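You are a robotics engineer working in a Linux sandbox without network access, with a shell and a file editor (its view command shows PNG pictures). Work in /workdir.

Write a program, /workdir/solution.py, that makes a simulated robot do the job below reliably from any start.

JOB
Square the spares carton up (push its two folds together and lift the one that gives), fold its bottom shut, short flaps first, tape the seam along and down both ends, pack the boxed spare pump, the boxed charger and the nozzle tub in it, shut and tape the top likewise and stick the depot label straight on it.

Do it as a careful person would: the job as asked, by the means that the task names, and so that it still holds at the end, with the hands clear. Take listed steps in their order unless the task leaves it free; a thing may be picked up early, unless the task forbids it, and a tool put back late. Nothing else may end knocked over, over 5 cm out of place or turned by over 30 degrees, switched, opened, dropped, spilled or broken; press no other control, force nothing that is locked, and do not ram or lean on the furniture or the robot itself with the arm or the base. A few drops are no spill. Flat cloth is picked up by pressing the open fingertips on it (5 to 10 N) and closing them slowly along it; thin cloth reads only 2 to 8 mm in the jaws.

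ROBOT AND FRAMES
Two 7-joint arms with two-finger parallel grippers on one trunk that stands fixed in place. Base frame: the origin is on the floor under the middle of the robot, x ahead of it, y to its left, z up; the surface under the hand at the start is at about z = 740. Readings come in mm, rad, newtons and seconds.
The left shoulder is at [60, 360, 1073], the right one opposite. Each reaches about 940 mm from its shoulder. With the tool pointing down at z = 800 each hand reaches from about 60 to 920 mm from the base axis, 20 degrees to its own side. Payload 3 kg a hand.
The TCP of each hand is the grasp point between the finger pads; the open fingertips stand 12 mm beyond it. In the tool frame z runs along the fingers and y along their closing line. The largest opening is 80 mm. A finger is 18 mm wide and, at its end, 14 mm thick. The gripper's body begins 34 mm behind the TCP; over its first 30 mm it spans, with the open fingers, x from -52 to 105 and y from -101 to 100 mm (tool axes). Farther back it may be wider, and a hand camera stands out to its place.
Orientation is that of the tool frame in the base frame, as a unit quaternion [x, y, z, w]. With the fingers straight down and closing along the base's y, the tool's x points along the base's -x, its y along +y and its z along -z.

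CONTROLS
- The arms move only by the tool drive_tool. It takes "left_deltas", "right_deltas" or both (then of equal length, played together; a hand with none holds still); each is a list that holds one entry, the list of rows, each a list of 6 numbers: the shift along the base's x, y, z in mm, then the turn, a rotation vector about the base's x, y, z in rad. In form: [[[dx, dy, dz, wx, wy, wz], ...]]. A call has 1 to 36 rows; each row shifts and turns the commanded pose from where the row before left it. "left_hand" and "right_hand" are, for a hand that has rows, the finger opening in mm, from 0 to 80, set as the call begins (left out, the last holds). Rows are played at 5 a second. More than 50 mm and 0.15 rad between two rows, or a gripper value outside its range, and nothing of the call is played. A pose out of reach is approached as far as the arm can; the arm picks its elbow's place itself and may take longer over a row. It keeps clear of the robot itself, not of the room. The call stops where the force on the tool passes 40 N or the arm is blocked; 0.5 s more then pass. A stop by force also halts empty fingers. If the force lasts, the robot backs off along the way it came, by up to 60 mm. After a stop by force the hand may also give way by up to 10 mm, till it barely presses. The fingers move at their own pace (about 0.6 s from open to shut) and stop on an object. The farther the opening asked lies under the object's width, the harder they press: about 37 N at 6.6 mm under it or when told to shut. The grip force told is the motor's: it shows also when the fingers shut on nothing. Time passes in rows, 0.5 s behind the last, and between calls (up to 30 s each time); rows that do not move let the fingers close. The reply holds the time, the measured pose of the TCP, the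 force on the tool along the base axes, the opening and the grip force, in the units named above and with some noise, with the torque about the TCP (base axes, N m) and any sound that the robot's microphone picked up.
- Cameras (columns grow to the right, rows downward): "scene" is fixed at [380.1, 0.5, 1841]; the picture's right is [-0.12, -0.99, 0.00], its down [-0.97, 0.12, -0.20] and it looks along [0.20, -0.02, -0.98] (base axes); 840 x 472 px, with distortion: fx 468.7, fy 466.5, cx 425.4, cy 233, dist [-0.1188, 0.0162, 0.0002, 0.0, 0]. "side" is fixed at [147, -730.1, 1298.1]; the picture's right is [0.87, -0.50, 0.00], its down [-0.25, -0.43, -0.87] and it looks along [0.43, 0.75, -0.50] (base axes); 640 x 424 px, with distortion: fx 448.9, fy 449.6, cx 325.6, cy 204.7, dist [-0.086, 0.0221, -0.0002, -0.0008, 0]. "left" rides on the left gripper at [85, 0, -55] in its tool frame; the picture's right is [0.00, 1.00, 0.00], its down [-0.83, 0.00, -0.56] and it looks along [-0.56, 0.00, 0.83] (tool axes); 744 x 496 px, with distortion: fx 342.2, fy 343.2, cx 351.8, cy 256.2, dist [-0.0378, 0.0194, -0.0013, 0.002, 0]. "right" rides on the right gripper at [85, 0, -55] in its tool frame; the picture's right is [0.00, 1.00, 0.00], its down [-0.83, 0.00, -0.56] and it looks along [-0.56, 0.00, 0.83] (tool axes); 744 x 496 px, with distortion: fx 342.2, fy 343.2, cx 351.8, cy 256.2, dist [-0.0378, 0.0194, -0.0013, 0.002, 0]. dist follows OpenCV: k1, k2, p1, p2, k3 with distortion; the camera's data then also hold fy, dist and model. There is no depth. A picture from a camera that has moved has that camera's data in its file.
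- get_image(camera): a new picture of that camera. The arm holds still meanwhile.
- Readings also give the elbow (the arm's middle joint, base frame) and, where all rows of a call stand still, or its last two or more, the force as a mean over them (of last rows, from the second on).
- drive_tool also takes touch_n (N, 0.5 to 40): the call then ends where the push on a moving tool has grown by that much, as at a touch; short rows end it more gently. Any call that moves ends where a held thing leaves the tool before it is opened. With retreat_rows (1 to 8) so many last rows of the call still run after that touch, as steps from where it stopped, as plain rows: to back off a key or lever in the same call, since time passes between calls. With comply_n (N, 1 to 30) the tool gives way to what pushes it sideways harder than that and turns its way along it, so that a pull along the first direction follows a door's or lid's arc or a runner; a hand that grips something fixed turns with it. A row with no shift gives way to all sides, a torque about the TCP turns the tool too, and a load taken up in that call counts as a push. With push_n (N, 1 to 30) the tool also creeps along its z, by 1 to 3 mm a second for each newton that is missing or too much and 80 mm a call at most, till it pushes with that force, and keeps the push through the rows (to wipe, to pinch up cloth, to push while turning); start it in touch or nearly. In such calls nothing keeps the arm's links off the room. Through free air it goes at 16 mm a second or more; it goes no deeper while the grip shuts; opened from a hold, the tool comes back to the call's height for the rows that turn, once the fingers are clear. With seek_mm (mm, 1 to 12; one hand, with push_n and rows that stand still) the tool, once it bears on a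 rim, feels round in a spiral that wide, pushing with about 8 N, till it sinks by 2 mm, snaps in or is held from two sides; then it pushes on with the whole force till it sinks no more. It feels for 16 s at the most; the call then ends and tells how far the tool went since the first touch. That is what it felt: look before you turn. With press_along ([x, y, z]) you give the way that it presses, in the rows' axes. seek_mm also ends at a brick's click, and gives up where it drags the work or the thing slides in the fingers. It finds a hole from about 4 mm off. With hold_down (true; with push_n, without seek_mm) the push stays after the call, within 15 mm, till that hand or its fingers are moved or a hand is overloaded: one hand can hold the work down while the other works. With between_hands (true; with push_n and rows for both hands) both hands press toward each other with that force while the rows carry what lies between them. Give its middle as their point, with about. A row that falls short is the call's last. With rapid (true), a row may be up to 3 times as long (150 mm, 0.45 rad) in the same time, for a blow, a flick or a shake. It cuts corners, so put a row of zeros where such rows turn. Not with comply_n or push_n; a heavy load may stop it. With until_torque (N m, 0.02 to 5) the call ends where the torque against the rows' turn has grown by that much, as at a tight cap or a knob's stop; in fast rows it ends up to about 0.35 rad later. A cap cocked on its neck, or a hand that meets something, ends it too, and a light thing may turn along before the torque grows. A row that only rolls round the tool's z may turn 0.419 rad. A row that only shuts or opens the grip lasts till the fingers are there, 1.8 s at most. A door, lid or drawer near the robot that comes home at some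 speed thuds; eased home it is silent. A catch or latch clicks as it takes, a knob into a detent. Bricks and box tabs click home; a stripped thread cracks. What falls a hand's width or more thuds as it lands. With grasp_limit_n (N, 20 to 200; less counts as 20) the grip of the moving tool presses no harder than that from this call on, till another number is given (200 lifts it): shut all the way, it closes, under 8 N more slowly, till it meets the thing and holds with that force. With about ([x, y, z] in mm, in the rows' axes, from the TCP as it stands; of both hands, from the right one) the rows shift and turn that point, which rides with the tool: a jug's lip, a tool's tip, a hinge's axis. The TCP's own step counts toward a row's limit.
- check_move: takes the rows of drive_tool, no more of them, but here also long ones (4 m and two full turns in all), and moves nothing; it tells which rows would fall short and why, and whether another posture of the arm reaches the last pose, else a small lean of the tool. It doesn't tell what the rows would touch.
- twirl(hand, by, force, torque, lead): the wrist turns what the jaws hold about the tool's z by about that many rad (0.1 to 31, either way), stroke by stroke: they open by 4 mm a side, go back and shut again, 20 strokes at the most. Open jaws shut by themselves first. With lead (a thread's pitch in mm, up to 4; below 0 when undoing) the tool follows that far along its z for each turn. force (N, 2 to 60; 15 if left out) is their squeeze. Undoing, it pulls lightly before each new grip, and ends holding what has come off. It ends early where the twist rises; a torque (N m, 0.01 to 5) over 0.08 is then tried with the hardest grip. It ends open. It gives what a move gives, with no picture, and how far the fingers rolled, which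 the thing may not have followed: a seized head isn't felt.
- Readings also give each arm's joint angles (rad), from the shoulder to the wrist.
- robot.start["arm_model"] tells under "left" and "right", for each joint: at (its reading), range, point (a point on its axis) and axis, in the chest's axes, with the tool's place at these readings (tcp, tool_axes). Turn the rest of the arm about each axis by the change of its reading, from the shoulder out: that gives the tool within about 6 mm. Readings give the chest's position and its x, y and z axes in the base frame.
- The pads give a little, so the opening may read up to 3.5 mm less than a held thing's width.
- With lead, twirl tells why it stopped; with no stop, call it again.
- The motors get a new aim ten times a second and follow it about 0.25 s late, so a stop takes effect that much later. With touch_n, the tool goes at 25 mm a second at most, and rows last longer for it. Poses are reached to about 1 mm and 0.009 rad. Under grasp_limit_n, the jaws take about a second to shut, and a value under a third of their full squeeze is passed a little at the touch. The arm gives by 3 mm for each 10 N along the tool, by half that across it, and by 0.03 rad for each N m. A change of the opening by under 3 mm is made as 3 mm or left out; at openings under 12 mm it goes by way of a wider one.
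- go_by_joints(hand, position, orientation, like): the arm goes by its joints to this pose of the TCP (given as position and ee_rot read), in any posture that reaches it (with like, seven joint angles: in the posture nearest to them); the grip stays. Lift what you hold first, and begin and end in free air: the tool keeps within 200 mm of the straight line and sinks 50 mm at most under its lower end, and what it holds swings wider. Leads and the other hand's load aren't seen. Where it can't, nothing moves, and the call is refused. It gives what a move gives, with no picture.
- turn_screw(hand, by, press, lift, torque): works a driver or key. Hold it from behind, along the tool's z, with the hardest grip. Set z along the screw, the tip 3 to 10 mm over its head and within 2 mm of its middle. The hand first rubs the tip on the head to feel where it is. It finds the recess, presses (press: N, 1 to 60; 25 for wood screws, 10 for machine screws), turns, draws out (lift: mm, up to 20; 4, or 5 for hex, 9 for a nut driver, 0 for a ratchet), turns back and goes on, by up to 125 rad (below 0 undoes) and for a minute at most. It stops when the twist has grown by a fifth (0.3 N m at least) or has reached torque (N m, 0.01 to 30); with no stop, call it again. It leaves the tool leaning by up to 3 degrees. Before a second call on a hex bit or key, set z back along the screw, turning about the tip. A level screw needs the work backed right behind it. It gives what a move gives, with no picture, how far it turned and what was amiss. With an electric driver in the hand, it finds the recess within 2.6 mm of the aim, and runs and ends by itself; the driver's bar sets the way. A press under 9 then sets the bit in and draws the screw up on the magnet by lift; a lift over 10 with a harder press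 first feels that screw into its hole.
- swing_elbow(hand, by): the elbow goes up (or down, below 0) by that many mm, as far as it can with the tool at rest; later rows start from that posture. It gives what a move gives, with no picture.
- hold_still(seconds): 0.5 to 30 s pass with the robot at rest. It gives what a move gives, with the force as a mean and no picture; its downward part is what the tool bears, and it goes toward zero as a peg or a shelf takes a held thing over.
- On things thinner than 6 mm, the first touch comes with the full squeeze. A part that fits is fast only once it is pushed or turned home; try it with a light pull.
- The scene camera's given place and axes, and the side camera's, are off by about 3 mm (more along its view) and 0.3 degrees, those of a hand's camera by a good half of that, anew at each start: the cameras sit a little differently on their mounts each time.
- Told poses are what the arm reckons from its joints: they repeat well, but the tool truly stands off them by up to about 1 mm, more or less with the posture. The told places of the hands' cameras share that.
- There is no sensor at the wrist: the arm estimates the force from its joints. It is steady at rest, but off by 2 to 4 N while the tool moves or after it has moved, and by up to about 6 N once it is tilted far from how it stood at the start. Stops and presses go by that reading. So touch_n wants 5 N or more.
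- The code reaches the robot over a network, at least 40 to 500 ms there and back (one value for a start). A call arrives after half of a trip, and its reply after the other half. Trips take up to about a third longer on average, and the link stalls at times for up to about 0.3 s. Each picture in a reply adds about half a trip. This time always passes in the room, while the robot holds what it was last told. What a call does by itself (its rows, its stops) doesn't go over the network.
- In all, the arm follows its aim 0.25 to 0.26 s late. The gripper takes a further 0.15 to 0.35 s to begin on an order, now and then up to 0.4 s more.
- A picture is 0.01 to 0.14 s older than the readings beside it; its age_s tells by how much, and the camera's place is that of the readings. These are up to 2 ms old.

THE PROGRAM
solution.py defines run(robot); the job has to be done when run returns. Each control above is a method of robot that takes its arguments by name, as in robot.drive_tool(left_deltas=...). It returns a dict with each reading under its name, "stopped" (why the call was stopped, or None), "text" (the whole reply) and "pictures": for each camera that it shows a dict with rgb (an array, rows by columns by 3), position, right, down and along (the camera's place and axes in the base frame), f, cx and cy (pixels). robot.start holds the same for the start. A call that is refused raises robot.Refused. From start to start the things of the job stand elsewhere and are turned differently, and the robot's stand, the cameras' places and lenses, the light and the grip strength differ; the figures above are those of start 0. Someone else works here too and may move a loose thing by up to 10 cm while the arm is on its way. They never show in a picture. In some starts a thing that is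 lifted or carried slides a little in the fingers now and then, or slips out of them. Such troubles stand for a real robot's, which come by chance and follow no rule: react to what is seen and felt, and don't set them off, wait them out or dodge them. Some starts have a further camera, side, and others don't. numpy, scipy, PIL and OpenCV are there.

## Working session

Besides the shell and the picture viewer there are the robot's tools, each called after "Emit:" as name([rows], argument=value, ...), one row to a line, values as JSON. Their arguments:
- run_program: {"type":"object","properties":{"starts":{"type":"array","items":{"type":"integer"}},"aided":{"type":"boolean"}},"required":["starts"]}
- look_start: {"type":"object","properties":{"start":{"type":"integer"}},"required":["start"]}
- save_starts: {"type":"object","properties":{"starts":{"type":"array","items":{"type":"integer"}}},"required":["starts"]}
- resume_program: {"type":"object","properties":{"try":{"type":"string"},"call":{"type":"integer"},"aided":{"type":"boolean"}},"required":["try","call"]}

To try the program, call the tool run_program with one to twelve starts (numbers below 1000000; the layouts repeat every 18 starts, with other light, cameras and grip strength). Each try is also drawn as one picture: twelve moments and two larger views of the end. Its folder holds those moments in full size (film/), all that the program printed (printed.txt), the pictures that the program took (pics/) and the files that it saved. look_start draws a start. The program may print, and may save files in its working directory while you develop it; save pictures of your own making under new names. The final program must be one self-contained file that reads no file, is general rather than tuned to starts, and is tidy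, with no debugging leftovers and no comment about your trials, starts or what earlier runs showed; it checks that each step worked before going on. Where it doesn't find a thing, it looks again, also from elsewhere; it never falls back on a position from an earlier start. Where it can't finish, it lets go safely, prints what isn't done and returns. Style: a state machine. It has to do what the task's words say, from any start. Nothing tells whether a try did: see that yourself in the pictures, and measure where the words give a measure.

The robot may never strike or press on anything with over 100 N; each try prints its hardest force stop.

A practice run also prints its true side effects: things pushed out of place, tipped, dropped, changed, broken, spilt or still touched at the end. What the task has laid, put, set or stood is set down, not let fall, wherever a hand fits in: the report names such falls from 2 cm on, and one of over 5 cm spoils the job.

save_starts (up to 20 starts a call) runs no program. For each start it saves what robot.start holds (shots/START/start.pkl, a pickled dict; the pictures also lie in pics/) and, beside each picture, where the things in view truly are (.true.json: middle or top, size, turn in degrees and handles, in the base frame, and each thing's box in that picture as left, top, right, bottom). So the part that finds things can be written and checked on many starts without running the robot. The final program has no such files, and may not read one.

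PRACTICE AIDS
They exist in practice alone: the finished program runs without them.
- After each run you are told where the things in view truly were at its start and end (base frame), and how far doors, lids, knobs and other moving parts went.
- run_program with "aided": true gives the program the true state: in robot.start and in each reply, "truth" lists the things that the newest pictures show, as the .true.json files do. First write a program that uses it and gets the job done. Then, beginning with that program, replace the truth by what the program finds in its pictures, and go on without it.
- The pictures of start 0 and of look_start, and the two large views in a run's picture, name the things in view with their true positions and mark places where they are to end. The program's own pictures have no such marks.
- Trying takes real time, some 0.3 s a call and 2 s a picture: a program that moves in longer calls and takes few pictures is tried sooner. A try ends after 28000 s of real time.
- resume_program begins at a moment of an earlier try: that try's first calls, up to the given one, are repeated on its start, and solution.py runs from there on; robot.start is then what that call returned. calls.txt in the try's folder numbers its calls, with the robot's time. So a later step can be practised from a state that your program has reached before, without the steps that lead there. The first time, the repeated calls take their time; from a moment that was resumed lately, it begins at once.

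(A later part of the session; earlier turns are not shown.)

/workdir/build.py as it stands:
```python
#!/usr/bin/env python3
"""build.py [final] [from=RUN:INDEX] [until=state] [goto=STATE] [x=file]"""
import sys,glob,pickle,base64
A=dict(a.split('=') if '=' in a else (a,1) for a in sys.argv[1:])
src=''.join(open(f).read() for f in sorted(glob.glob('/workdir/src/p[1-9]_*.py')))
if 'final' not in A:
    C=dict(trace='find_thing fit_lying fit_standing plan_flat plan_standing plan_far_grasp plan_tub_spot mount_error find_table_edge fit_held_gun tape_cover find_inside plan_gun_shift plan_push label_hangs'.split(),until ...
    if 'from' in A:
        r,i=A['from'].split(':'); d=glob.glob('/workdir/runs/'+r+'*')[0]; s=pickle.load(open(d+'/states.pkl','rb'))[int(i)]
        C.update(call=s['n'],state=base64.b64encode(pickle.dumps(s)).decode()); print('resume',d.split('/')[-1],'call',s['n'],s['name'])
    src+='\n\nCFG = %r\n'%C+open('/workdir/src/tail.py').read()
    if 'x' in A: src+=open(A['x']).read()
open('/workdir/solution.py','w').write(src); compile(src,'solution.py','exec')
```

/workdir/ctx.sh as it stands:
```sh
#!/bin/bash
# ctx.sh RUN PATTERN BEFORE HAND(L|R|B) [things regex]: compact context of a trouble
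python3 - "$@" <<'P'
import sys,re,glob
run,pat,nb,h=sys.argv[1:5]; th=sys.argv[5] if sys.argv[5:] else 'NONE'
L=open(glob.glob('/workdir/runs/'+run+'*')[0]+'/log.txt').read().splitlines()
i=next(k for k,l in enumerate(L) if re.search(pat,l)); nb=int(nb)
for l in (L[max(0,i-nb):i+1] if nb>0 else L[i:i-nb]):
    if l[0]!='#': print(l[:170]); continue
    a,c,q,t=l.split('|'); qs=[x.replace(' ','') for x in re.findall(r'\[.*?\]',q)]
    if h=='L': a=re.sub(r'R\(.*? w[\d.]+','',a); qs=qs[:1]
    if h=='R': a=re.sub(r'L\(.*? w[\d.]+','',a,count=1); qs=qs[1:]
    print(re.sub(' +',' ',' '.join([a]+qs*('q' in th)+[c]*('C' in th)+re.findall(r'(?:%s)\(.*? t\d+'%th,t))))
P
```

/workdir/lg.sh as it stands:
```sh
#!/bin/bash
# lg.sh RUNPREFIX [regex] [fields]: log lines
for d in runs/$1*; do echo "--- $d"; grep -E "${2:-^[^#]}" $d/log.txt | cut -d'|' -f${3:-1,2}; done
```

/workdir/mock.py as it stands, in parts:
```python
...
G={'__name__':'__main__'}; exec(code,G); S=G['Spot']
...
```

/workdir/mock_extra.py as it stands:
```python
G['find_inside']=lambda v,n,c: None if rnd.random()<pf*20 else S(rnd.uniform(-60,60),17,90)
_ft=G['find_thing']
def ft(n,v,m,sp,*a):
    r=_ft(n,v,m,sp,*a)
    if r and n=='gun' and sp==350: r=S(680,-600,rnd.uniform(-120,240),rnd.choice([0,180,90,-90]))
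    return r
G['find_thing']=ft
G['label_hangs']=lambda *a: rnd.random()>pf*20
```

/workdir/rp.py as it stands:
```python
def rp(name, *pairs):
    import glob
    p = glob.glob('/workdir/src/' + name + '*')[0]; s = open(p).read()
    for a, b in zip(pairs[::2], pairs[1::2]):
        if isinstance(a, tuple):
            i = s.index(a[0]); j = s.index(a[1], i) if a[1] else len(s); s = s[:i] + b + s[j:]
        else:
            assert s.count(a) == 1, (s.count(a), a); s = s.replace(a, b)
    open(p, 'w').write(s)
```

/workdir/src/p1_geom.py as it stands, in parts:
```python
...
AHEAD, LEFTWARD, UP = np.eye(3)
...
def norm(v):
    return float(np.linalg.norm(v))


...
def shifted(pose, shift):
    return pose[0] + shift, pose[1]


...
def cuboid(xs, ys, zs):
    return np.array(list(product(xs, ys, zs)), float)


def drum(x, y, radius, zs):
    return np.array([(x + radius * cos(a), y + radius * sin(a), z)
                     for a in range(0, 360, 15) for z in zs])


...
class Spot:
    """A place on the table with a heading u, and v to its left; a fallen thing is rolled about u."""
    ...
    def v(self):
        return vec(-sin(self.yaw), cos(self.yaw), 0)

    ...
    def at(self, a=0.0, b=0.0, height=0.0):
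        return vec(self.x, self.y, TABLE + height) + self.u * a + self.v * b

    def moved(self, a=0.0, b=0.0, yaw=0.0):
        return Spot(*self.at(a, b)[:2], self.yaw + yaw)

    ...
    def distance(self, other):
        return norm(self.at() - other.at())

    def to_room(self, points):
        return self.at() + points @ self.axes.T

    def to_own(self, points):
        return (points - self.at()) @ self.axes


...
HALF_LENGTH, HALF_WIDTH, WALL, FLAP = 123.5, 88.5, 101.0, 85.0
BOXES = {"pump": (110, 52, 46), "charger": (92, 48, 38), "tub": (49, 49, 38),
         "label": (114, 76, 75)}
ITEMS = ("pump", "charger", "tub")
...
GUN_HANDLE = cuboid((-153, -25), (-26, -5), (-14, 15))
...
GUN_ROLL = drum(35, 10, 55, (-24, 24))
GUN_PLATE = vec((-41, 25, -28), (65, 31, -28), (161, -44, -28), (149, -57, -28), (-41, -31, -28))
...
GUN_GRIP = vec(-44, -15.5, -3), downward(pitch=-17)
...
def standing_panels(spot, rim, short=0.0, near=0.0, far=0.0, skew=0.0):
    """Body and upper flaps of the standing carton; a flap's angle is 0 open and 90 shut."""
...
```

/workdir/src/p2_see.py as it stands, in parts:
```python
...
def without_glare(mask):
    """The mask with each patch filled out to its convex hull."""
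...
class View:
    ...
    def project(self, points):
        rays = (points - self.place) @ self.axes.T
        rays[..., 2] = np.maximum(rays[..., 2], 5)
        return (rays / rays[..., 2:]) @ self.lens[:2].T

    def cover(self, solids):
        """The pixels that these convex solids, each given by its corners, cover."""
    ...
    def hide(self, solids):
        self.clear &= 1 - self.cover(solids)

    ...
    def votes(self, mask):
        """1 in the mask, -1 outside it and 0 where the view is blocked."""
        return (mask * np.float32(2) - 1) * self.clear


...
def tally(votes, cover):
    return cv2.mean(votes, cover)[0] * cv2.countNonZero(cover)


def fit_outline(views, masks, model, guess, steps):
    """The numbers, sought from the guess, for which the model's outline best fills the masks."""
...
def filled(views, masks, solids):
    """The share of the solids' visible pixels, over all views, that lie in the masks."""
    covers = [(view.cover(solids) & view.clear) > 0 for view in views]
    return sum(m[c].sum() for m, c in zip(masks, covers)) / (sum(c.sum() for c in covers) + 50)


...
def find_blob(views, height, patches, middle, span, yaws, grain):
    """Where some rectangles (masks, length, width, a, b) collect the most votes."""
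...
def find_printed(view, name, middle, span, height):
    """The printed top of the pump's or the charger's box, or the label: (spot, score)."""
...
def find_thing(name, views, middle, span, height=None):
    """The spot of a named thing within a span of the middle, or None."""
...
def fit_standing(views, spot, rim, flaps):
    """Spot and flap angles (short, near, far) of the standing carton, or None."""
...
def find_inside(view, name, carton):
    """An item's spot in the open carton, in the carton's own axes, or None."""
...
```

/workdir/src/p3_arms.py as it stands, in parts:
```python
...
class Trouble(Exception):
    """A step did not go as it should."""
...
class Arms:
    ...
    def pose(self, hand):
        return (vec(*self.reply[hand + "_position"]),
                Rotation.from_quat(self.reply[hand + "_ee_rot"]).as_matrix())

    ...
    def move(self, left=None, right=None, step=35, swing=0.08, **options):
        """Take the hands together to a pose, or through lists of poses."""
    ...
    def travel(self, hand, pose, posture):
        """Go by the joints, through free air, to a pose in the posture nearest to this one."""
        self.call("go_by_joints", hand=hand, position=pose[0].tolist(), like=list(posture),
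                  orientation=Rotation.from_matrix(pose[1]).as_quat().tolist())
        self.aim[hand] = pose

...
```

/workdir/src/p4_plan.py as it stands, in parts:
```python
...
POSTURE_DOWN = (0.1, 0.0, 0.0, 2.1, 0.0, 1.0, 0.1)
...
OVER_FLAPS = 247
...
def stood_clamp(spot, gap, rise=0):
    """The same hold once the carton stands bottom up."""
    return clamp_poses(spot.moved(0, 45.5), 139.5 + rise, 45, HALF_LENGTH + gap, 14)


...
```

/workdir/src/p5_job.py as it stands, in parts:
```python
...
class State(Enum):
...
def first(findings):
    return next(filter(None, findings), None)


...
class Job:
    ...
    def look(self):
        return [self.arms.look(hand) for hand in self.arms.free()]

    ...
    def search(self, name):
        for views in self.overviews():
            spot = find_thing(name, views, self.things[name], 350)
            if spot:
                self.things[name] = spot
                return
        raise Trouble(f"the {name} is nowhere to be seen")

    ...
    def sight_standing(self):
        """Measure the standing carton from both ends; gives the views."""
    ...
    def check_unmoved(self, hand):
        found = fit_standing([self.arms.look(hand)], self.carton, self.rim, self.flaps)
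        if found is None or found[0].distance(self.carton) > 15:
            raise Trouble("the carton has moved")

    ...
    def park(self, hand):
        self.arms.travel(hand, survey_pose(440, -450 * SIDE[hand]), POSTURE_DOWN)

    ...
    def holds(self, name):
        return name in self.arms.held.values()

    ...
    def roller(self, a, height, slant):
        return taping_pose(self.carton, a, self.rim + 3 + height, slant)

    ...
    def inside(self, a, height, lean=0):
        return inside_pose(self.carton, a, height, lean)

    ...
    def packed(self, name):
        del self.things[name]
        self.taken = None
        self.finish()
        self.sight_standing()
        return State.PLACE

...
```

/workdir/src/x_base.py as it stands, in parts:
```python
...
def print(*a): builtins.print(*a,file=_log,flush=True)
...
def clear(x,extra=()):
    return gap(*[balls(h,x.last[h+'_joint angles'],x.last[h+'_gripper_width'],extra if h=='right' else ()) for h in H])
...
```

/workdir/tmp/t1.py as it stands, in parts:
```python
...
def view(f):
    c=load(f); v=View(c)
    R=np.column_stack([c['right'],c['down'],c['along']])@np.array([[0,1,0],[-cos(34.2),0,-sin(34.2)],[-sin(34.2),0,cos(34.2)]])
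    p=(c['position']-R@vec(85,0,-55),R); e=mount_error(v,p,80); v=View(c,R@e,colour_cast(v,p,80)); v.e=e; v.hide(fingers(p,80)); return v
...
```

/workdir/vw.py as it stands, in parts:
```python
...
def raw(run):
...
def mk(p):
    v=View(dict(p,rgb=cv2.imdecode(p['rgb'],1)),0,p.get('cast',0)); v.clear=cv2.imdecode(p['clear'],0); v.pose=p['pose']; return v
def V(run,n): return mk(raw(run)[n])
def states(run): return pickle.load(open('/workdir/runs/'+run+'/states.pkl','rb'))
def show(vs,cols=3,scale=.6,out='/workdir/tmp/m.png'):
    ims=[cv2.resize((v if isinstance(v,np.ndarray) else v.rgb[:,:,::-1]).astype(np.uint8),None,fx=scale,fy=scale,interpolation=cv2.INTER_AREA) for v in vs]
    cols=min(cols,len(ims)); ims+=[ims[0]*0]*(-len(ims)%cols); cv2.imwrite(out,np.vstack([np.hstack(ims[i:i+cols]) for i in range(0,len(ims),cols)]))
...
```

View /workdir/tmp/m.png

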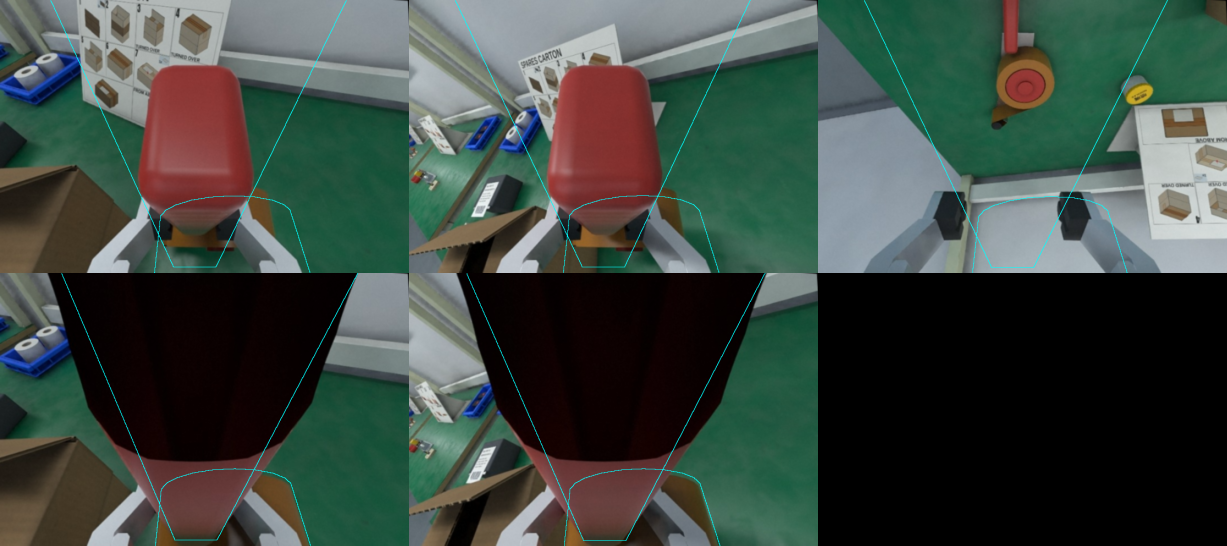

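```bash
cd /workdir && cat > tmp/g2.py <<'E'
from vw import *
def gun_slide(view, pose):
    def in_hand(part, slide=0):
        return [pose[0] + (part - GUN_GRIP[0] + AHEAD * slide) @ GUN_GRIP[1] @ pose[1].T]
    handle = view.red | (view.log.max(axis=2) < 3.3)
    h=filled([view], [handle], in_hand(GUN_HANDLE, -80))
    view.clear[handle]=0
    view.hide(in_hand(GUN_HANDLE))
    return h, fit_outline([view], [view.brown], lambda slide: in_hand(GUN_ROLL, slide), (0,), (8,)), [int(tally(view.votes(view.brown),view.cover(in_hand(GUN_ROLL,s)))) for s in range(-10,60,5)]
R=raw('072_start60')
for n in (80,82,102,104): v=mk(R[n]); print(n,gun_slide(v,v.pose),v.rgb[50,350],v.rgb[420,520])
E
python3 tmp/g2.py; python3 - <<'E'
import glob,re,numpy as np
# how far items sit from the TCP while carried: change between calls
for f in sorted(glob.glob('/workdir/runs/0[6-7]*/log.txt')):
    last=None
    for l in open(f):
        m=re.search(r' g\((.*?)\)',l)
        if m and re.search('take_gun:1[45]|return_gun:[2-9]|begin_strip:3|tape:[79] ',l):
            g=np.array(eval(m[1]))
            if last is not None and 3.5<np.linalg.norm(g-last)<9.1 and np.linalg.norm(last)<9: print(f[14:26],l.split()[0],l.split()[2],last,g)
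            last=g
        elif l[0]=='#': last=None
E
```

```text
80 (np.float64(0.4184520580196743), [39.875], [-3884, -3169, -2624, -2160, -1798, -1502, -1278, -1139, -1123, -1123, -1123, -1123, -1123, -1123]) [112.791985  92.42671   67.88602 ] [28.781826 86.60666  61.606655]
82 (np.float64(0.41613778748239905), [40.0], [-3175, -2460, -1881, -1397, -1009, -701, -461, -318, -293, -293, -293, -293, -293, -293]) [144.42357 152.18384 155.3131 ] [38.206272 88.77745  66.25208 ]
102 (np.float64(0.9983953753895843), [5.0], [-743, 161, 908, 1337, 984, 657, 435, 333, 329, 329, 329, 329, 328, 329]) [10.303937    0.42599142  0.42599142] [103.8861    71.97236   36.976555]
104 (np.float64(0.9989335265058907), [6.125], [-775, 60, 796, 1394, 1129, 791, 561, 446, 438, 438, 438, 438, 438, 438]) [11.215329   1.2153294  1.2153294] [67.002495 50.135033 23.047354]
069_start45/ #319 return_gun:9 [-1  4 -1] [-2  1  1]
071_start61/ #94 take_gun:15 [-2  0  1] [-2  3 -1]
```

```bash
cd /workdir && cat > tmp/e3.py <<'E'
from rp import rp
rp('p1','''# ---------------------------------------------------------------- the robot's shape''','''def in_hand(pose, part, slide=0):
    """A part of the gun that a hand at this pose holds."""
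    return pose[0] + (part - GUN_GRIP[0] + AHEAD * slide) @ GUN_GRIP[1] @ pose[1].T


# ---------------------------------------------------------------- the robot's shape''')
rp('p2','''def find_tub(''','''def gun_slide(view, pose):
    """How far the gun has slid in the fingers; held well, its handle blacks out the view's middle."""
    handle = view.red | (view.log.max(axis=2) < 3.5)
    if filled([view], [handle], [in_hand(pose, GUN_HANDLE, -80)]) < 0.85:
        return np.inf
    view.clear[handle] = 0
    view.hide([in_hand(pose, GUN_HANDLE)])
    return fit_outline([view], [view.brown], lambda slide: [in_hand(pose, GUN_ROLL, slide + 5)],
                       (0,), (8,))[0]


def find_tub(''')
rp('p3','''        cube = cuboid(*[(-1, 1)] * 3)
''','''        if self.held.get(other) == "gun":
            view.hide([in_hand(self.pose(other), np.vstack([GUN_ROLL, GUN_PLATE]))])
        cube = cuboid(*[(-1, 1)] * 3)
''')
E
python3 tmp/e3.py; cat > tmp/c5.py <<'E'
from vw import *
import re
for run in sorted(glob.glob('runs/07[01]*')):
    run=run[5:]; R=raw(run); S=states(run); out=[]
    for n,p in R.items():
        if 'check_unmoved' not in p['where']: continue
        s=[s for s in S if s['n']<n][-1]; j=s['job']; c=Spot(*j['carton'][1:]); v=mk(p)
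        if s['name']=='tape': v.hide([in_hand(s['aim']['right'], np.vstack([GUN_ROLL, GUN_PLATE]))])
        r=fit_standing([v],c,j['rim'],j['flaps']); m=[v.brown&~v.yellow]
        f=Spot(*fit_outline([v],m,lambda *p:standing_panels(Spot(*p),j['rim'],*j['flaps']),(c.x,c.y,c.yaw),(10,10,3)))
        out.append('%s:%s/%.0f'%(s['name'][:2],r and '%.0f'%r[0].distance(c),f.distance(c)))
    print(run,*out)
E
python3 tmp/c5.py
```

```text
070_start46 ta:3/3 pa:1/0 pa:2/1 pa:1/1 ta:6/5
070_start49 ta:6/6 pa:2/3 pa:2/4 pa:1/3 ta:8/8
070_start51 ta:3/4 pa:1/1 pa:1/1 pa:1/1 ta:5/5
070_start54 ta:4/4 pa:1/1 pa:0/0 pa:2/2 ta:6/5 ta:5/4
070_start55 ta:4/4 pa:2/2 pa:1/2 pa:1/1 ta:5/5
070_start56 ta:3/3 pa:2/1 pa:3/0
071_start57 ta:11/10 pa:2/4 pa:1/1 pa:2/4 ta:6/6 st:5/5
071_start58 ta:4/3 pa:3/2 pa:2/2 pa:2/2
071_start59 ta:2/2 pa:1/1 pa:1/1 pa:1/1 ta:5/5 st:8/7
071_start60 ta:4/4 ta:19/18 ta:16/18 ta:20/17
071_start61 ta:5/4 pa:1/1 pa:2/2 pa:1/2 ta:7/7 st:7/8
071_start62 ta:2/2 pa:1/2 pa:1/2 pa:1/2 ta:7/5 st:5/5
071_start64 ta:2/2 pa:1/1 pa:1/2 pa:1/2 ta:7/7 st:8/8
071_start67 ta:3/2 pa:1/1 pa:0/1 pa:1/2 ta:5/4 ta:5/6 st:5/6
071_start68 ta:4/4 pa:0/1 pa:1/1 pa:3/2 ta:6/7 st:8/9
071_start69 ta:3/3 pa:1/1 pa:1/1 pa:1/0 ta:7/7 st:5/5
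```

```bash
cd /workdir && ./lg.sh 071_start58 '^(  >3[0-9][0-9]|!)' | cut -c1-130 | head -24; ./lg.sh 071_start57 '^(  >3[6-9][0-9]|!)' | cut -c1-130;  ./lg.sh 071_start61 '^(  >(2[0-9][0-9]|3[0-2][0-9]|[0-9][0-9]?) (plan|find_thing tub)|!|== .* (pack|fetch))' | cut -c1-150; ./ctx.sh 071_start69 'TROUBLE stand_up' 9 B 'q|C'; grep -h find_inside runs/071*/log.txt | cut -c1-60 | paste - - -
```

```text
--- runs/071_start58
!TROUBLE pack the tub is not seen in the carton
!TROUBLE fetch_tub the carton stands in the way
  >308 fit_standing carton S(477.5,-260.0,-80.5) [-0.2  1.8  1.7] ('(563,-246,792)', -81.0, 90) 0.3s
  >312 find_thing tub None ('(491,-258,763)', 160.0, 0) 0.0s
  >317 find_thing tub S(490.9,-263.9,0.0) ('(491,-258,763)', 160.0, 0) 0.0s
!TROUBLE pack the carton stands in the way
  >334 fit_standing carton S(477.4,-259.9,-80.5) [-0.2  1.9  1.6] ('(563,-246,792)', -81.0, 90) 0.3s
  >334 plan_standing  S(553.0,-80.0,-68.0) 1.1s
  >344 fit_standing carton S(552.4,-80.1,-68.0) [-0.1  2.   1.5] ('(633,-49,792)', -68.0, 90) 0.2s
  >348 find_thing tub None ('(565,-76,762)', 173.0, 0) 0.0s
  >353 find_thing tub None ('(565,-76,762)', 173.0, 0) 0.0s
  >357 find_thing tub S(563.4,-79.3,0.0) ('(565,-76,762)', 173.0, 0) 0.0s
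!TROUBLE pack the carton stands in the way
  >374 fit_standing carton S(552.6,-80.4,-68.0) [-0.4  2.   1.4] ('(633,-49,792)', -68.0, 90) 0.3s
  >374 plan_standing  S(478.0,-260.0,-80.0) 1.1s
  >384 fit_standing carton S(476.8,-259.7,-80.4) [-0.2  2.1  1.4] ('(563,-246,792)', -81.0, 90) 0.3s
  >388 find_thing tub None ('(491,-258,762)', 160.0, 0) 0.0s
  >393 find_thing tub S(490.7,-263.9,0.0) ('(491,-258,762)', 160.0, 0) 0.0s
!TROUBLE pack the carton stands in the way
--- runs/071_start57
  >366 fit_standing carton S(556.1,-171.5,-68.0) [89.6 90.  89.9] ('(638,-138,792)', -68.0, 90) 0.3s
  >366 find_thing label None ('(595,-154,845)', -158.0, 0) 1.1s
!TROUBLE press_label the label is not seen straight on the carton
  >383 fit_standing carton S(555.6,-170.1,-68.1) [89.3 90.  89.9] ('(638,-138,792)', -68.0, 90) 0.3s
  >393 fit_standing carton S(555.6,-169.9,-68.2) [88.5 90.  90. ] ('(638,-138,792)', -68.0, 90) 0.3s
  >393 find_thing label S(595.0,-155.1,-68.0) ('(595,-154,845)', -158.0, 0) 0.6s
--- runs/071_start61
  >4 find_thing tub S(821.5,-264.8,0.0) ('(822,-265,759)', 65.0, 0) 0.0s
  >7 plan_flat  S(531.1,-159.8,-90.0) S(526.8,-163.2,-90.0) S(522.4,-166.6,-90.0) S(518.0,-170.0,-90.0) 1.9s
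== 2 fetch_tub call 14 grip 0.1
  >14 plan_standing  S(528.0,-215.0,-80.0) 1.4s
  >16 plan_far_grasp  G(right (821,-265,768) gap 0 yaw 0) 0.3s
  >20 find_thing tub S(822.1,-261.9,0.0) ('(822,-265,759)', 65.0, 0) 0.0s
  >20 plan_tub_spot  S(797.1,-261.9,0.0) 0.1s
  >52 plan_standing  S(558.0,-200.0,-68.0) 3.0s
  >68 plan_standing  S(558.0,-199.8,-68.1) 3.2s
  >85 plan_standing  S(561.7,-201.7,-67.6) 3.2s
== 15 pack call 169 grip 0.0
== 17 pack call 198 grip 0.0
  >227 plan_standing  S(559.0,-186.7,-68.2) 1.0s
== 19 pack call 227 grip 0.0
  >231 find_thing tub S(611.5,-321.2,0.0) ('(798,-263,759)', 65.0, 0) 0.0s
!TROUBLE pack the carton stands in the way
  >249 plan_standing  S(573.0,-80.0,-68.0) 1.0s
== 22 pack call 259 grip 0.1
  >263 find_thing tub S(655.7,-488.4,0.0) ('(798,-263,759)', 65.0, 0) 0.0s
  >268 find_thing tub S(668.2,-491.0,0.0) ('(798,-263,759)', 65.0, 0) 0.0s
  >273 find_thing tub S(668.8,-491.1,0.0) ('(798,-263,759)', 65.0, 0) 0.0s
  >273 plan_push tub G(right (623,-517,772) gap -19 yaw -60) G(right (741,-449,772) gap -19 yaw -60) S(772.8,-431.1,0.0) ('(798,-263,759)', 65.0, 0) 0
!TROUBLE pack there is no room to push the tub free
  >291 plan_standing  S(573.3,-81.4,-68.0) 1.1s
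== 25 pack call 291 grip 0.1
== 26 fetch_tub call 291 grip 0.1
  >293 plan_far_grasp  G(right (660,-484,768) gap 0 yaw 0) 0.3s
  >297 find_thing tub None ('(798,-263,759)', 65.0, 0) 0.0s
  >302 find_thing tub S(797.1,-264.0,0.0) ('(798,-263,759)', 65.0, 0) 0.0s
  >302 plan_far_grasp  G(right (797,-264,768) gap 0 yaw 0) 0.3s
  >306 find_thing tub S(797.2,-260.9,0.0) ('(798,-263,759)', 65.0, 0) 0.0s
  >306 plan_tub_spot  S(797.2,-260.9,0.0) 0.0s
!STOP stopped in row 8 (right hand): the arm was blocked (forearm on something outside); the commanded pose is now the measured one
!TROUBLE fetch_tub stopped in row 8 (right hand): the arm was blocked (forearm on something outside); the commanded pose is now the measured one
  >324 plan_standing  S(573.5,-81.7,-68.0) 1.1s
== 29 pack call 324 grip 0.0
  >328 find_thing tub S(797.6,-263.4,0.0) ('(798,-263,759)', 65.0, 0) 0.0s
#80 191s stand_up:14 L(586,21,947) f(0,11,1) w44.0 R(585,-254,948) f(2,-9,-2) w44.0 [-0.14,0.45,0.52,2.16,1.81,0.98,-0.3] [-0.13,0.33,-0.04,2.27,1.51,1.42,-0.25] C(592,-114,813) y-90 t0 lw=89 
#81 197s stand_up:15 L(587,-25,950) f(-5,10,0) w44.0 R(689,-280,950) f(5,-7,-3) w44.0 [-0.14,0.51,0.63,2.1,1.91,0.86,1.25] [-0.13,1.03,-0.09,1.07,1.05,2.1,1.61] C(513,-201,943) y-68 t89 lw=89 
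#82 199s stand_up:17 L(586,-25,895) f(-4,12,0) w44.0 R(688,-280,896) f(6,-9,-1) w44.0 [-0.12,0.64,0.59,2.06,1.91,0.86,1.15] [-0.13,1.13,-0.08,1.02,1.03,2.07,1.57] C(512,-202,888) y-68 t90 lw=90 
#83 201s stand_up:18 L(587,-25,882) f(-2,12,0) w44.0 R(689,-280,883) f(4,-10,2) w44.0 [-0.11,0.68,0.58,2.04,1.91,0.87,1.13] [-0.13,1.16,-0.08,0.99,1.03,2.06,1.56] C(513,-202,876) y-69 t90 lw=90 
#84 203s stand_up:21 L(581,-15,882) f(0,-1,-1) w44.0 R(693,-289,882) f(1,4,-2) w44.0 [-0.13,0.65,0.58,2.08,1.91,0.88,1.12] [-0.15,1.2,-0.07,0.92,1.02,2.09,1.58] C(512,-202,876) y-68 t90 lw=89 
#85 206s stand_up:22 L(556,48,1055) f(0,-1,2) w44.0 R(715,-346,1040) f(0,2,-2) w44.0 [-0.3,0.08,0.64,2.34,1.84,1.05,1.51] [-0.3,1.3,0.1,0.42,1.09,2.33,2.0] C(512,-202,876) y-68 t90 lw=89 
#86 209s stand_up:22 L(552,58,1082) f(0,1,1) w44.0 R(715,-346,1040) f(0,2,-1) w44.0 [-0.32,-0.01,0.62,2.36,1.83,1.09,1.57] [-0.3,1.3,0.1,0.42,1.09,2.33,2.0] C(512,-202,876) y-68 t90 lw=89 
#87 211s stand_up:22 L(552,58,1082) f(-1,1,0) w44.0 R(716,-354,1054) f(1,2,-2) w44.0 [-0.32,-0.01,0.62,2.36,1.83,1.09,1.57] [-0.34,1.29,0.2,0.41,1.03,2.32,2.04] C(512,-202,876) y-68 t90 lw=89 
#88 212s stand_up:22 L(552,58,1082) f(-1,1,0) w44.0 R(715,-356,1061) f(0,3,-2) w44.0 [-0.32,-0.01,0.62,2.36,1.83,1.09,1.57] [-0.35,1.27,0.23,0.44,1.0,2.31,2.04] C(512,-202,876) y-68 t90 lw=89 
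!TROUBLE stand_up the right hand fell short by 23 mm
  >190 find_inside carton S(89.8,16.2,85.0) ('(628,-157,792)	  >219 find_inside carton S(-80.8,-11.2,115.0) ('(628,-154,7	  >243 find_inside carton S(2.8,14.1,45.0) ('(628,-154,792)'
  >171 find_inside carton S(89.4,12.3,85.0) ('(564,-246,792)	  >200 find_inside carton S(-91.4,12.1,95.0) ('(564,-246,792	  >225 find_inside carton None ('(564,-246,792)', -81.0, 90)
  >247 find_inside carton None ('(564,-246,792)', -81.0, 90)	  >237 find_inside carton S(91.2,10.1,85.0) ('(618,-226,792)	  >276 find_inside carton S(-89.4,12.3,95.0) ('(615,-170,792
  >300 find_inside carton S(4.8,13.2,70.0) ('(615,-170,792)'	  >193 find_inside carton S(89.6,14.2,85.0) ('(639,-155,792)	  >222 find_inside carton S(-89.6,14.2,95.0) ('(639,-155,792
  >343 find_inside carton S(1.0,14.5,70.0) ('(654,-50,792)',	  >201 find_inside carton S(92.0,22.0,90.0) ('(639,-157,792)	  >230 find_inside carton S(-89.9,18.2,95.0) ('(639,-157,792
  >254 find_inside carton S(2.8,14.3,5.0) ('(639,-157,792)',	  >251 find_inside carton S(83.9,-3.8,75.0) ('(632,-166,792)	  >308 find_inside carton S(-91.6,14.1,95.0) ('(632,-166,792
  >332 find_inside carton S(1.8,15.1,60.0) ('(632,-166,792)'	  >280 find_inside carton S(92.0,14.0,90.0) ('(617,-175,792)	  >309 find_inside carton S(-79.0,-10.4,115.0) ('(617,-174,7
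  >333 find_inside carton S(-1.2,14.1,50.0) ('(617,-174,792)	  >204 find_inside carton S(92.0,16.0,90.0) ('(611,-188,792)	  >233 find_inside carton S(-89.4,12.3,95.0) ('(611,-188,792
  >257 find_inside carton S(-0.0,14.1,45.0) ('(611,-188,792)	  >226 find_inside carton S(87.4,12.4,85.0) ('(664,-156,792)	  >278 find_inside carton S(-88.7,4.3,95.0) ('(665,-154,792)
  >302 find_inside carton S(-2.0,14.0,0.0) ('(665,-154,792)'		
```

```bash
cd /workdir && cat > tmp/v1.py <<'E'
from vw import *
ims=[]
for run,n in (('071_start58',225),('071_start61',231),('071_start61',263),('071_start57',365),('071_start57',366),('071_start60',194)):
    v=V(run,n); im=v.rgb[:,:,::-1].copy(); im[v.clear==0]*=.5
    im[cv2.morphologyEx(v.yellow.astype(np.uint8),cv2.MORPH_GRADIENT,np.ones((3,3),np.uint8))>0]=(255,0,255); ims.append(im)
show(ims,3,.55)
E
python3 tmp/v1.py
```

```text
(no output)
```

View /workdir/tmp/m.png

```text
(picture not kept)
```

```bash
cd /workdir && cat > tmp/y1.py <<'E'
from vw import *
import re
np.set_printoptions(precision=2,suppress=True,linewidth=200)
lid=[];ins=[];fal=[]
for run in sorted(glob.glob('runs/07[01]*')):
    run=run[5:]; R=raw(run); T={}; cur=None
    for l in open('runs/'+run+'/log.txt'):
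        m=re.search(r'tub\((.*?)\)',l)
        if l[0]=='#':
            if m: cur=eval(m[1])
            T[int(l[1:].split()[0])]=cur
    for n,p in R.items():
        if not re.search('approach|look|stow|repack',p['where']): continue
        t=T[max(k for k in T if k<n)]
        if t is None: continue
        if 'look' in p['where'] and p['pose'][1][2,2]>-.6: continue
        v=mk(p); f=np.dstack([v.log[...,0]-v.log[...,1],v.log[...,1]-v.log[...,2],v.log[...,0],v.log[...,0]-np.median(v.log[...,1])])
        c=(v.cover([Spot(*t[:2]).to_room(drum(0,0,21,(38,)))])&v.clear)>0
        if c.sum()>150 and np.median(f[c][:,1])>.6:
            g=f[c]; g=g[g[:,2]>=np.median(g[:,2])]
            (ins if re.search('stow|repack',p['where']) or t[2]>760 else lid).append(np.median(g,0))
        o=v.yellow&(v.clear>0)&(v.cover([Spot(*t[:2]).to_room(drum(0,0,45,(0,38)))])==0)
        k,lab,st,_=cv2.connectedComponentsWithStats(cv2.erode(o.astype(np.uint8),np.ones((9,9),np.uint8)))
        for i in range(1,k):
            if st[i,4]>60: fal.append(np.median(f[lab==i],0))
for nm,a in (('lid',lid),('inside',ins),('false',fal)): print(nm,len(a)); print(np.percentile(a,[0,3,20,50,80,97,100],axis=0).T)
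E
python3 tmp/y1.py
```

```text
lid 205
[[0.03 0.11 0.17 0.19 0.2  0.21 0.22]
 [0.43 0.81 1.2  1.39 1.51 1.75 2.23]
 [5.02 5.18 5.3  5.43 5.54 5.65 5.66]
 [0.47 0.53 0.63 0.67 0.72 0.79 0.94]]
inside 30
[[0.16 0.16 0.19 0.21 0.22 0.23 0.24]
 [0.71 0.77 0.86 1.19 1.48 1.78 1.78]
 [4.66 4.67 4.93 5.08 5.26 5.51 5.53]
 [0.31 0.32 0.47 0.66 0.96 1.17 1.17]]
false 234
[[ 0.19  0.22  0.25  0.27  0.29  0.31  0.33]
 [ 0.7   0.82  0.87  0.9   0.96  1.06  1.18]
 [ 3.8   4.04  4.21  4.4   4.53  4.68  4.93]
 [-0.88 -0.55 -0.4  -0.26 -0.15 -0.05  0.32]]
```

```bash
cd /workdir && python3 - <<'E'
from rp import rp
rp('p2',('        self.yellow = without_glare(','        self.green ='),'''        self.yellow = without_glare((yellowness > np.maximum(0.55, 2.8 * redness))
                                    & (abs(redness - 0.12) < 0.17) & (red > np.median(green) + 0.15))
''')
E
python3 tmp/y1.py | tail -5
cat > tmp/y2.py <<'E'
from vw import *
import re,vw
_b=vw.find_blob
def fb(*a):
    global sc; r=_b(*a); sc=r[1]; return r
vw.find_blob=fb
for run in sorted(glob.glob('runs/'+sys.argv[1]+'*')):
    run=run[5:]; R=raw(run); S=states(run); out=[]
    for l in open('runs/'+run+'/log.txt'):
        m=re.match(r"  >(\d+) find_thing (tub|label) (\S+) \('(.*?)'",l)
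        if m:
            n=int(m[1]); t=Spot(*eval(m[4])[:2]); two='approach' not in R[n]['where']; vs=[mk(R[k]) for k in (n-1,n)[1-two:]]
            if m[2]=='tub':
                r=find_tub(vs,t,350 if two else 110); out.append('%s%s(%.2f)'%('S' if two else 'h',r and '%.0f'%r.distance(t),sc))
            elif eval(m[4])[2]>835: out.append('LABEL '+' '.join('%.2f'%find_printed(v,'label',t,40,105)[1] for v in vs))
        m=re.match(r"  >(\d+) find_inside",l)
        if m:
            n=int(m[1]); j=[s for s in S if s['n']<n][-1]['job']; nm=first(i for i in ITEMS if i in j['things'])
            v=mk(R[n]); find_inside(v,'tub',Spot(*j['carton'][1:])); out.append('in-%s(%.2f)'%(nm[0],sc))
    print(run,*out)
E
python3 tmp/y2.py '07[01]'
```

```text
false 56
[[0.14 0.15 0.16 0.17 0.18 0.28 0.28]
 [0.68 0.72 0.82 0.85 0.89 0.95 0.97]
 [4.53 4.55 4.95 5.04 5.14 5.24 5.26]
 [0.22 0.27 0.32 0.36 0.44 0.57 0.58]]
070_start46 S2(0.90) h1(0.85) in-p(0.00) in-c(0.00) h1(0.86) in-t(0.69)
070_start49 S2(0.60) h1(0.85) in-p(0.00) in-c(0.00) h2(0.87) in-t(0.71) LABEL 0.47 LABEL 0.22 LABEL 0.34 0.01 LABEL 0.33 0.01 LABEL 0.50 0.00
070_start51 S3(0.91) h2(0.85) h2(0.80) h1(0.87) in-p(0.00) in-c(0.00) h2(0.87) in-t(0.70) LABEL 0.14
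070_start54 S1(0.89) in-p(0.00) in-c(0.00) h1(0.85) in-t(0.69)
070_start55 S2(0.79) h1(0.86) in-p(0.00) in-c(0.00) h1(0.85) in-t(0.70) LABEL 0.51 0.75
070_start56 S2(0.76) in-p(0.00) in-c(0.00)
071_start57 SNone(0.00) S2(0.88) h0(0.86) in-p(0.00) in-c(0.00) h1(0.87) in-t(0.71) LABEL 0.36 0.41 LABEL 0.53 0.62
071_start58 S2(0.89) in-p(0.00) in-c(0.00) h3(0.86) in-t(0.66) in-t(0.69) S2(0.63) hNone(0.00) S3(0.75) S2(0.76) hNone(0.00) S4(0.63) hNone(0.00) S4(0.73) S2(0.77) hNone(0.00) S3(0.64)
071_start59 S3(0.93) in-p(0.00) in-c(0.00) h0(0.85) in-t(0.63) LABEL 0.61 0.80
071_start60 S1(0.93)
071_start61 S0(0.88) h3(0.85) in-p(0.00) in-c(0.00) h6(0.82) h2(0.94) hNone(0.00) hNone(0.00) hNone(0.00) S1(0.88) h3(0.84) h1(0.85) in-t(0.77) LABEL 0.73 0.84
071_start62 S3(0.62) in-p(0.00) in-c(0.00) h1(0.87) in-t(0.72) LABEL 0.57 0.63
071_start64 S1(0.90) h3(0.87) in-p(0.00) in-c(0.00) h2(0.86) in-t(0.63) LABEL 0.51 0.83
071_start67 S3(0.54) h1(0.85) in-p(0.00) in-c(0.00) h2(0.87) in-t(0.69) LABEL 0.25 0.79
071_start68 S1(0.81) h0(0.86) in-p(0.00) in-c(0.00) h1(0.83) in-t(0.70) LABEL 0.75 0.78
071_start69 S3(0.90) h2(0.86) in-p(0.00) in-c(0.00) h1(0.87) in-t(0.64) LABEL 0.58 0.60
```

```bash
cd /workdir && cat > tmp/v1.py <<'E'
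from vw import *
ims=[]
for run in ('071_start60','071_start57','071_start68'):
    R=raw(run); S=states(run)
    n=[k for k,p in R.items() if 'check_unmoved' in p['where']][1 if '60' in run else 0]
    j=[s for s in S if s['n']<n][-1]['job']; c=Spot(*j['carton'][1:]); v=mk(R[n]); im=v.rgb[:,:,::-1].copy()
    im[cv2.morphologyEx(v.brown.astype(np.uint8),cv2.MORPH_GRADIENT,np.ones((2,2),np.uint8))>0]=(255,0,255)
    im[cv2.morphologyEx(v.cover(standing_panels(c,j['rim'],*j['flaps'])),cv2.MORPH_GRADIENT,np.ones((2,2),np.uint8))>0]=(255,255,0); ims.append(im[60:420,200:520])
    for h in (10,40,80,150):
        x,y=v.project(c.at(-124,0,h)).astype(int); l=v.log[y-3:y+3,x-9:x+9].mean((0,1)); print(run,h,'%.2f %.2f %.2f'%(l[0]-l[1],l[1]-l[2],l[0]))
show(ims,3,1)
E
python3 tmp/v1.py
```

```text
071_start60 10 -1.16 0.43 2.97
071_start60 40 -0.32 0.34 3.85
071_start60 80 0.10 0.32 4.50
071_start60 150 0.14 0.32 4.66
071_start57 10 -0.52 0.41 3.43
071_start57 40 0.10 0.35 4.24
071_start57 80 0.11 0.33 4.32
071_start57 150 0.13 0.32 4.31
071_start68 10 0.05 0.34 4.29
071_start68 40 0.11 0.33 4.53
071_start68 80 0.12 0.32 4.55
071_start68 150 0.13 0.32 4.56
```

View /workdir/tmp/m.png

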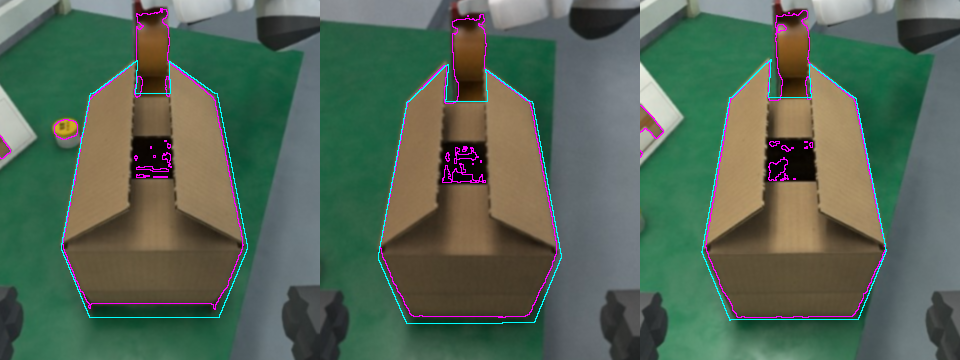

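```bash
cd /workdir && cat > tmp/v1.py <<'E'
from vw import *
R=raw('071_start67'); ns=[n for n in R if n>400]; print(ns)
show([mk(R[n]) for n in (ns[1],ns[-2],ns[-1])],3,.55)
E
python3 tmp/v1.py
```

```text
[414, 415, 431, 432, 435, 439, 447, 496, 497, 500, 509, 511, 526, 527]
```

View /workdir/tmp/m.png

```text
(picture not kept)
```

```bash
cd /workdir && cat > tmp/e4.py <<'E'
from rp import rp
rp('p2',
'''        self.grey = (abs(redness) < 0.2) & (abs(yellowness) < 0.14)
''','''        self.grey = (abs(redness) < 0.2) & (abs(yellowness) < 0.14)
        self.white = self.grey & (red > 4.65)
''',
'view.grey & (light > 4.7)','view.white',
'[view.grey & (view.log[:, :, 1] > 4.6)]','[view.white]',
'''def find_inside(view, name, carton):
    """An item's spot in the open carton, in the carton's own axes, or None."""''',
'''def find_stuck_label(views, carton, height):
    """The label's spot on top of the carton, or None."""
    length, width, _ = BOXES["label"]
    top = carton.to_room(cuboid((-HALF_LENGTH, HALF_LENGTH), (-HALF_WIDTH, HALF_WIDTH), (height,)))
    masks = [view.grey & (view.cover([top]) > 0) for view in views]
    spot, score = find_blob(views, height, [(masks, length, width)], carton, 180,
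                            carton.yaw + np.arange(-30, 31, 1.5), 2)
    return spot if score > 0.6 else None


def find_inside(view, name, carton):
    """An item's spot in the open carton, or None."""''',
'''    return Spot(*carton.to_own(spot.at())[:2], spot.yaw - carton.yaw) if score > 0.15 else None''',
'''    return spot if score > 0.15 else None''')
rp('p5',
'ATTEMPTS = 4','ATTEMPTS = 5',
'''        if found is None or found[0].distance(self.carton) > 15:
''','''        if found is None or norm(self.carton.to_own(found[0].at()) / (24, 12, 1)) > 1:
''',
'stood_clamp(goal, 90, 200)])','stood_clamp(goal.moved(0, -50), 90, 200)])',
'''        self.check_unmoved("left")
''','''        self.check_gun()
        self.check_unmoved("left")
''',
'''    def tape(self):
''','''    def check_gun(self):
        if gun_slide(self.arms.look("right"), self.arms.pose("right")) > 14:
            raise Trouble("the gun has slid in the fingers")

    def tape(self):
''',
'''        arms.move(right=[roller(190, 20 - tail, 185), roller(160, -tail, 212), roller(142, -tail, 212)],
                  step=20, swing=0.06)
''','''        arms.move(right=[roller(190, 20 - tail, 185), roller(160, -tail, 212)], step=20, swing=0.06)
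        self.check_gun()
        arms.move(right=roller(142, -tail, 212), step=10)
''',
'''        self.taken = None
        arms.move(right=shifted(pose, UP * 300))
        return State.CHECK_TAPE
''','''        arms.move(right=shifted(pose, UP * 300), right_hand=80)
        spot = find_thing("gun", [arms.look("right")], self.gun_home, 110)
        if spot is None or spot.roll or spot.distance(self.gun_home) > 30:
            raise Trouble("the gun has not come to lie in its place")
        self.taken = None
        return State.CHECK_TAPE
''',
'''        label = find_thing("label", self.sight_standing(), self.carton, 40, self.rim + 3)
''','''        label = find_stuck_label(self.sight_standing(), self.carton, self.rim + 3)
''',
('''        self.park("left")
        arms.travel("right", inside(0, OVER_FLAPS + 30), POSTURE_DOWN)''','        lean = np.interp(a'),
'''
        def hover():
            self.park("left")
            arms.travel("right", inside(0, OVER_FLAPS + 30), POSTURE_DOWN)

        hover()
        spot = find_inside(arms.look("right"), name, self.carton) or self.search(name)
        a, b, _ = self.carton.to_own(spot.at())
        if abs(a) > HALF_LENGTH or abs(b) > HALF_WIDTH:
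            self.taken = None
            self.sight_standing()
            return State.PLACE
        if abs(a) > 48:
            return self.packed(name)
        hover()
        height, a = BOXES[name][2], np.clip(a, -24, 24)
''',
'''                self.things[name] = spot
                return
''','''                self.things[name] = spot
                return spot
''')
rp('p2','def find_printed(view, name, middle, span, height):','def find_printed(view, name, middle, span):',
'''    length, width, _ = BOXES[name]
    light =''','''    length, width, height = BOXES[name]
    light =''','def find_thing(name, views, middle, span, height=None):','def find_thing(name, views, middle, span):',
'span, height or BOXES[name][2])','span)')
E
python3 tmp/e4.py; cat >> mock_extra.py <<'E'
G['gun_slide']=lambda *a: 50*(rnd.random()<pf*20)
G['find_stuck_label']=lambda v,c,h: bad(c)
E
sed -i 's/plan_push label_hangs/plan_push label_hangs gun_slide find_stuck_label/' build.py
cat > tmp/y3.py <<'E'
from vw import *
import re,vw
_b=vw.find_blob
def fb(*a):
    global sc; r=_b(*a); sc=r[1]; return r
vw.find_blob=fb
for run in sorted(glob.glob('runs/071*')):
    run=run[5:]; R=raw(run); S=states(run)
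    if S[-1]['name']!='press_label': continue
    c=Spot(*S[-1]['job']['carton'][1:]); n0=[s for s in S if s['name']=='take_label'][0]['n']
    for ns in (sorted(R)[-2:],[k for k in sorted(R) if k<=n0][-2:]):
        r=find_stuck_label([mk(R[k]) for k in ns],c,105); print(run,r and (c.to_own(r.at()).round(),round(r.yaw-c.yaw,1)),'%.2f'%sc,end='  ')
    print()
E
python3 tmp/y3.py; ./build.py && python3 mock.py 4
```

```text
071_start57 (array([-1., 42.,  0.]), 1.5) 0.96  071_start57 None -0.91  
071_start59 (array([-2., 44.,  0.]), 0.0) 0.97  071_start59 None -0.90  
071_start61 (array([ 2., 46.,  0.]), 0.0) 0.96  071_start61 None -0.92  
071_start62 (array([-3., 40.,  0.]), -1.5) 0.95  071_start62 None -0.91  
071_start64 (array([-2., 44.,  0.]), 0.0) 0.95  071_start64 None -0.94  
071_start67 (array([-2., 44.,  0.]), 0.0) 0.93  071_start67 None -0.88  
071_start68 (array([-2., 44.,  0.]), 0.0) 0.97  071_start68 None -0.96  
071_start69 (array([-1., 44.,  0.]), 1.5) 0.97  071_start69 None -0.89  
['299:0', '589:11', '402:12x', '405:4']
```

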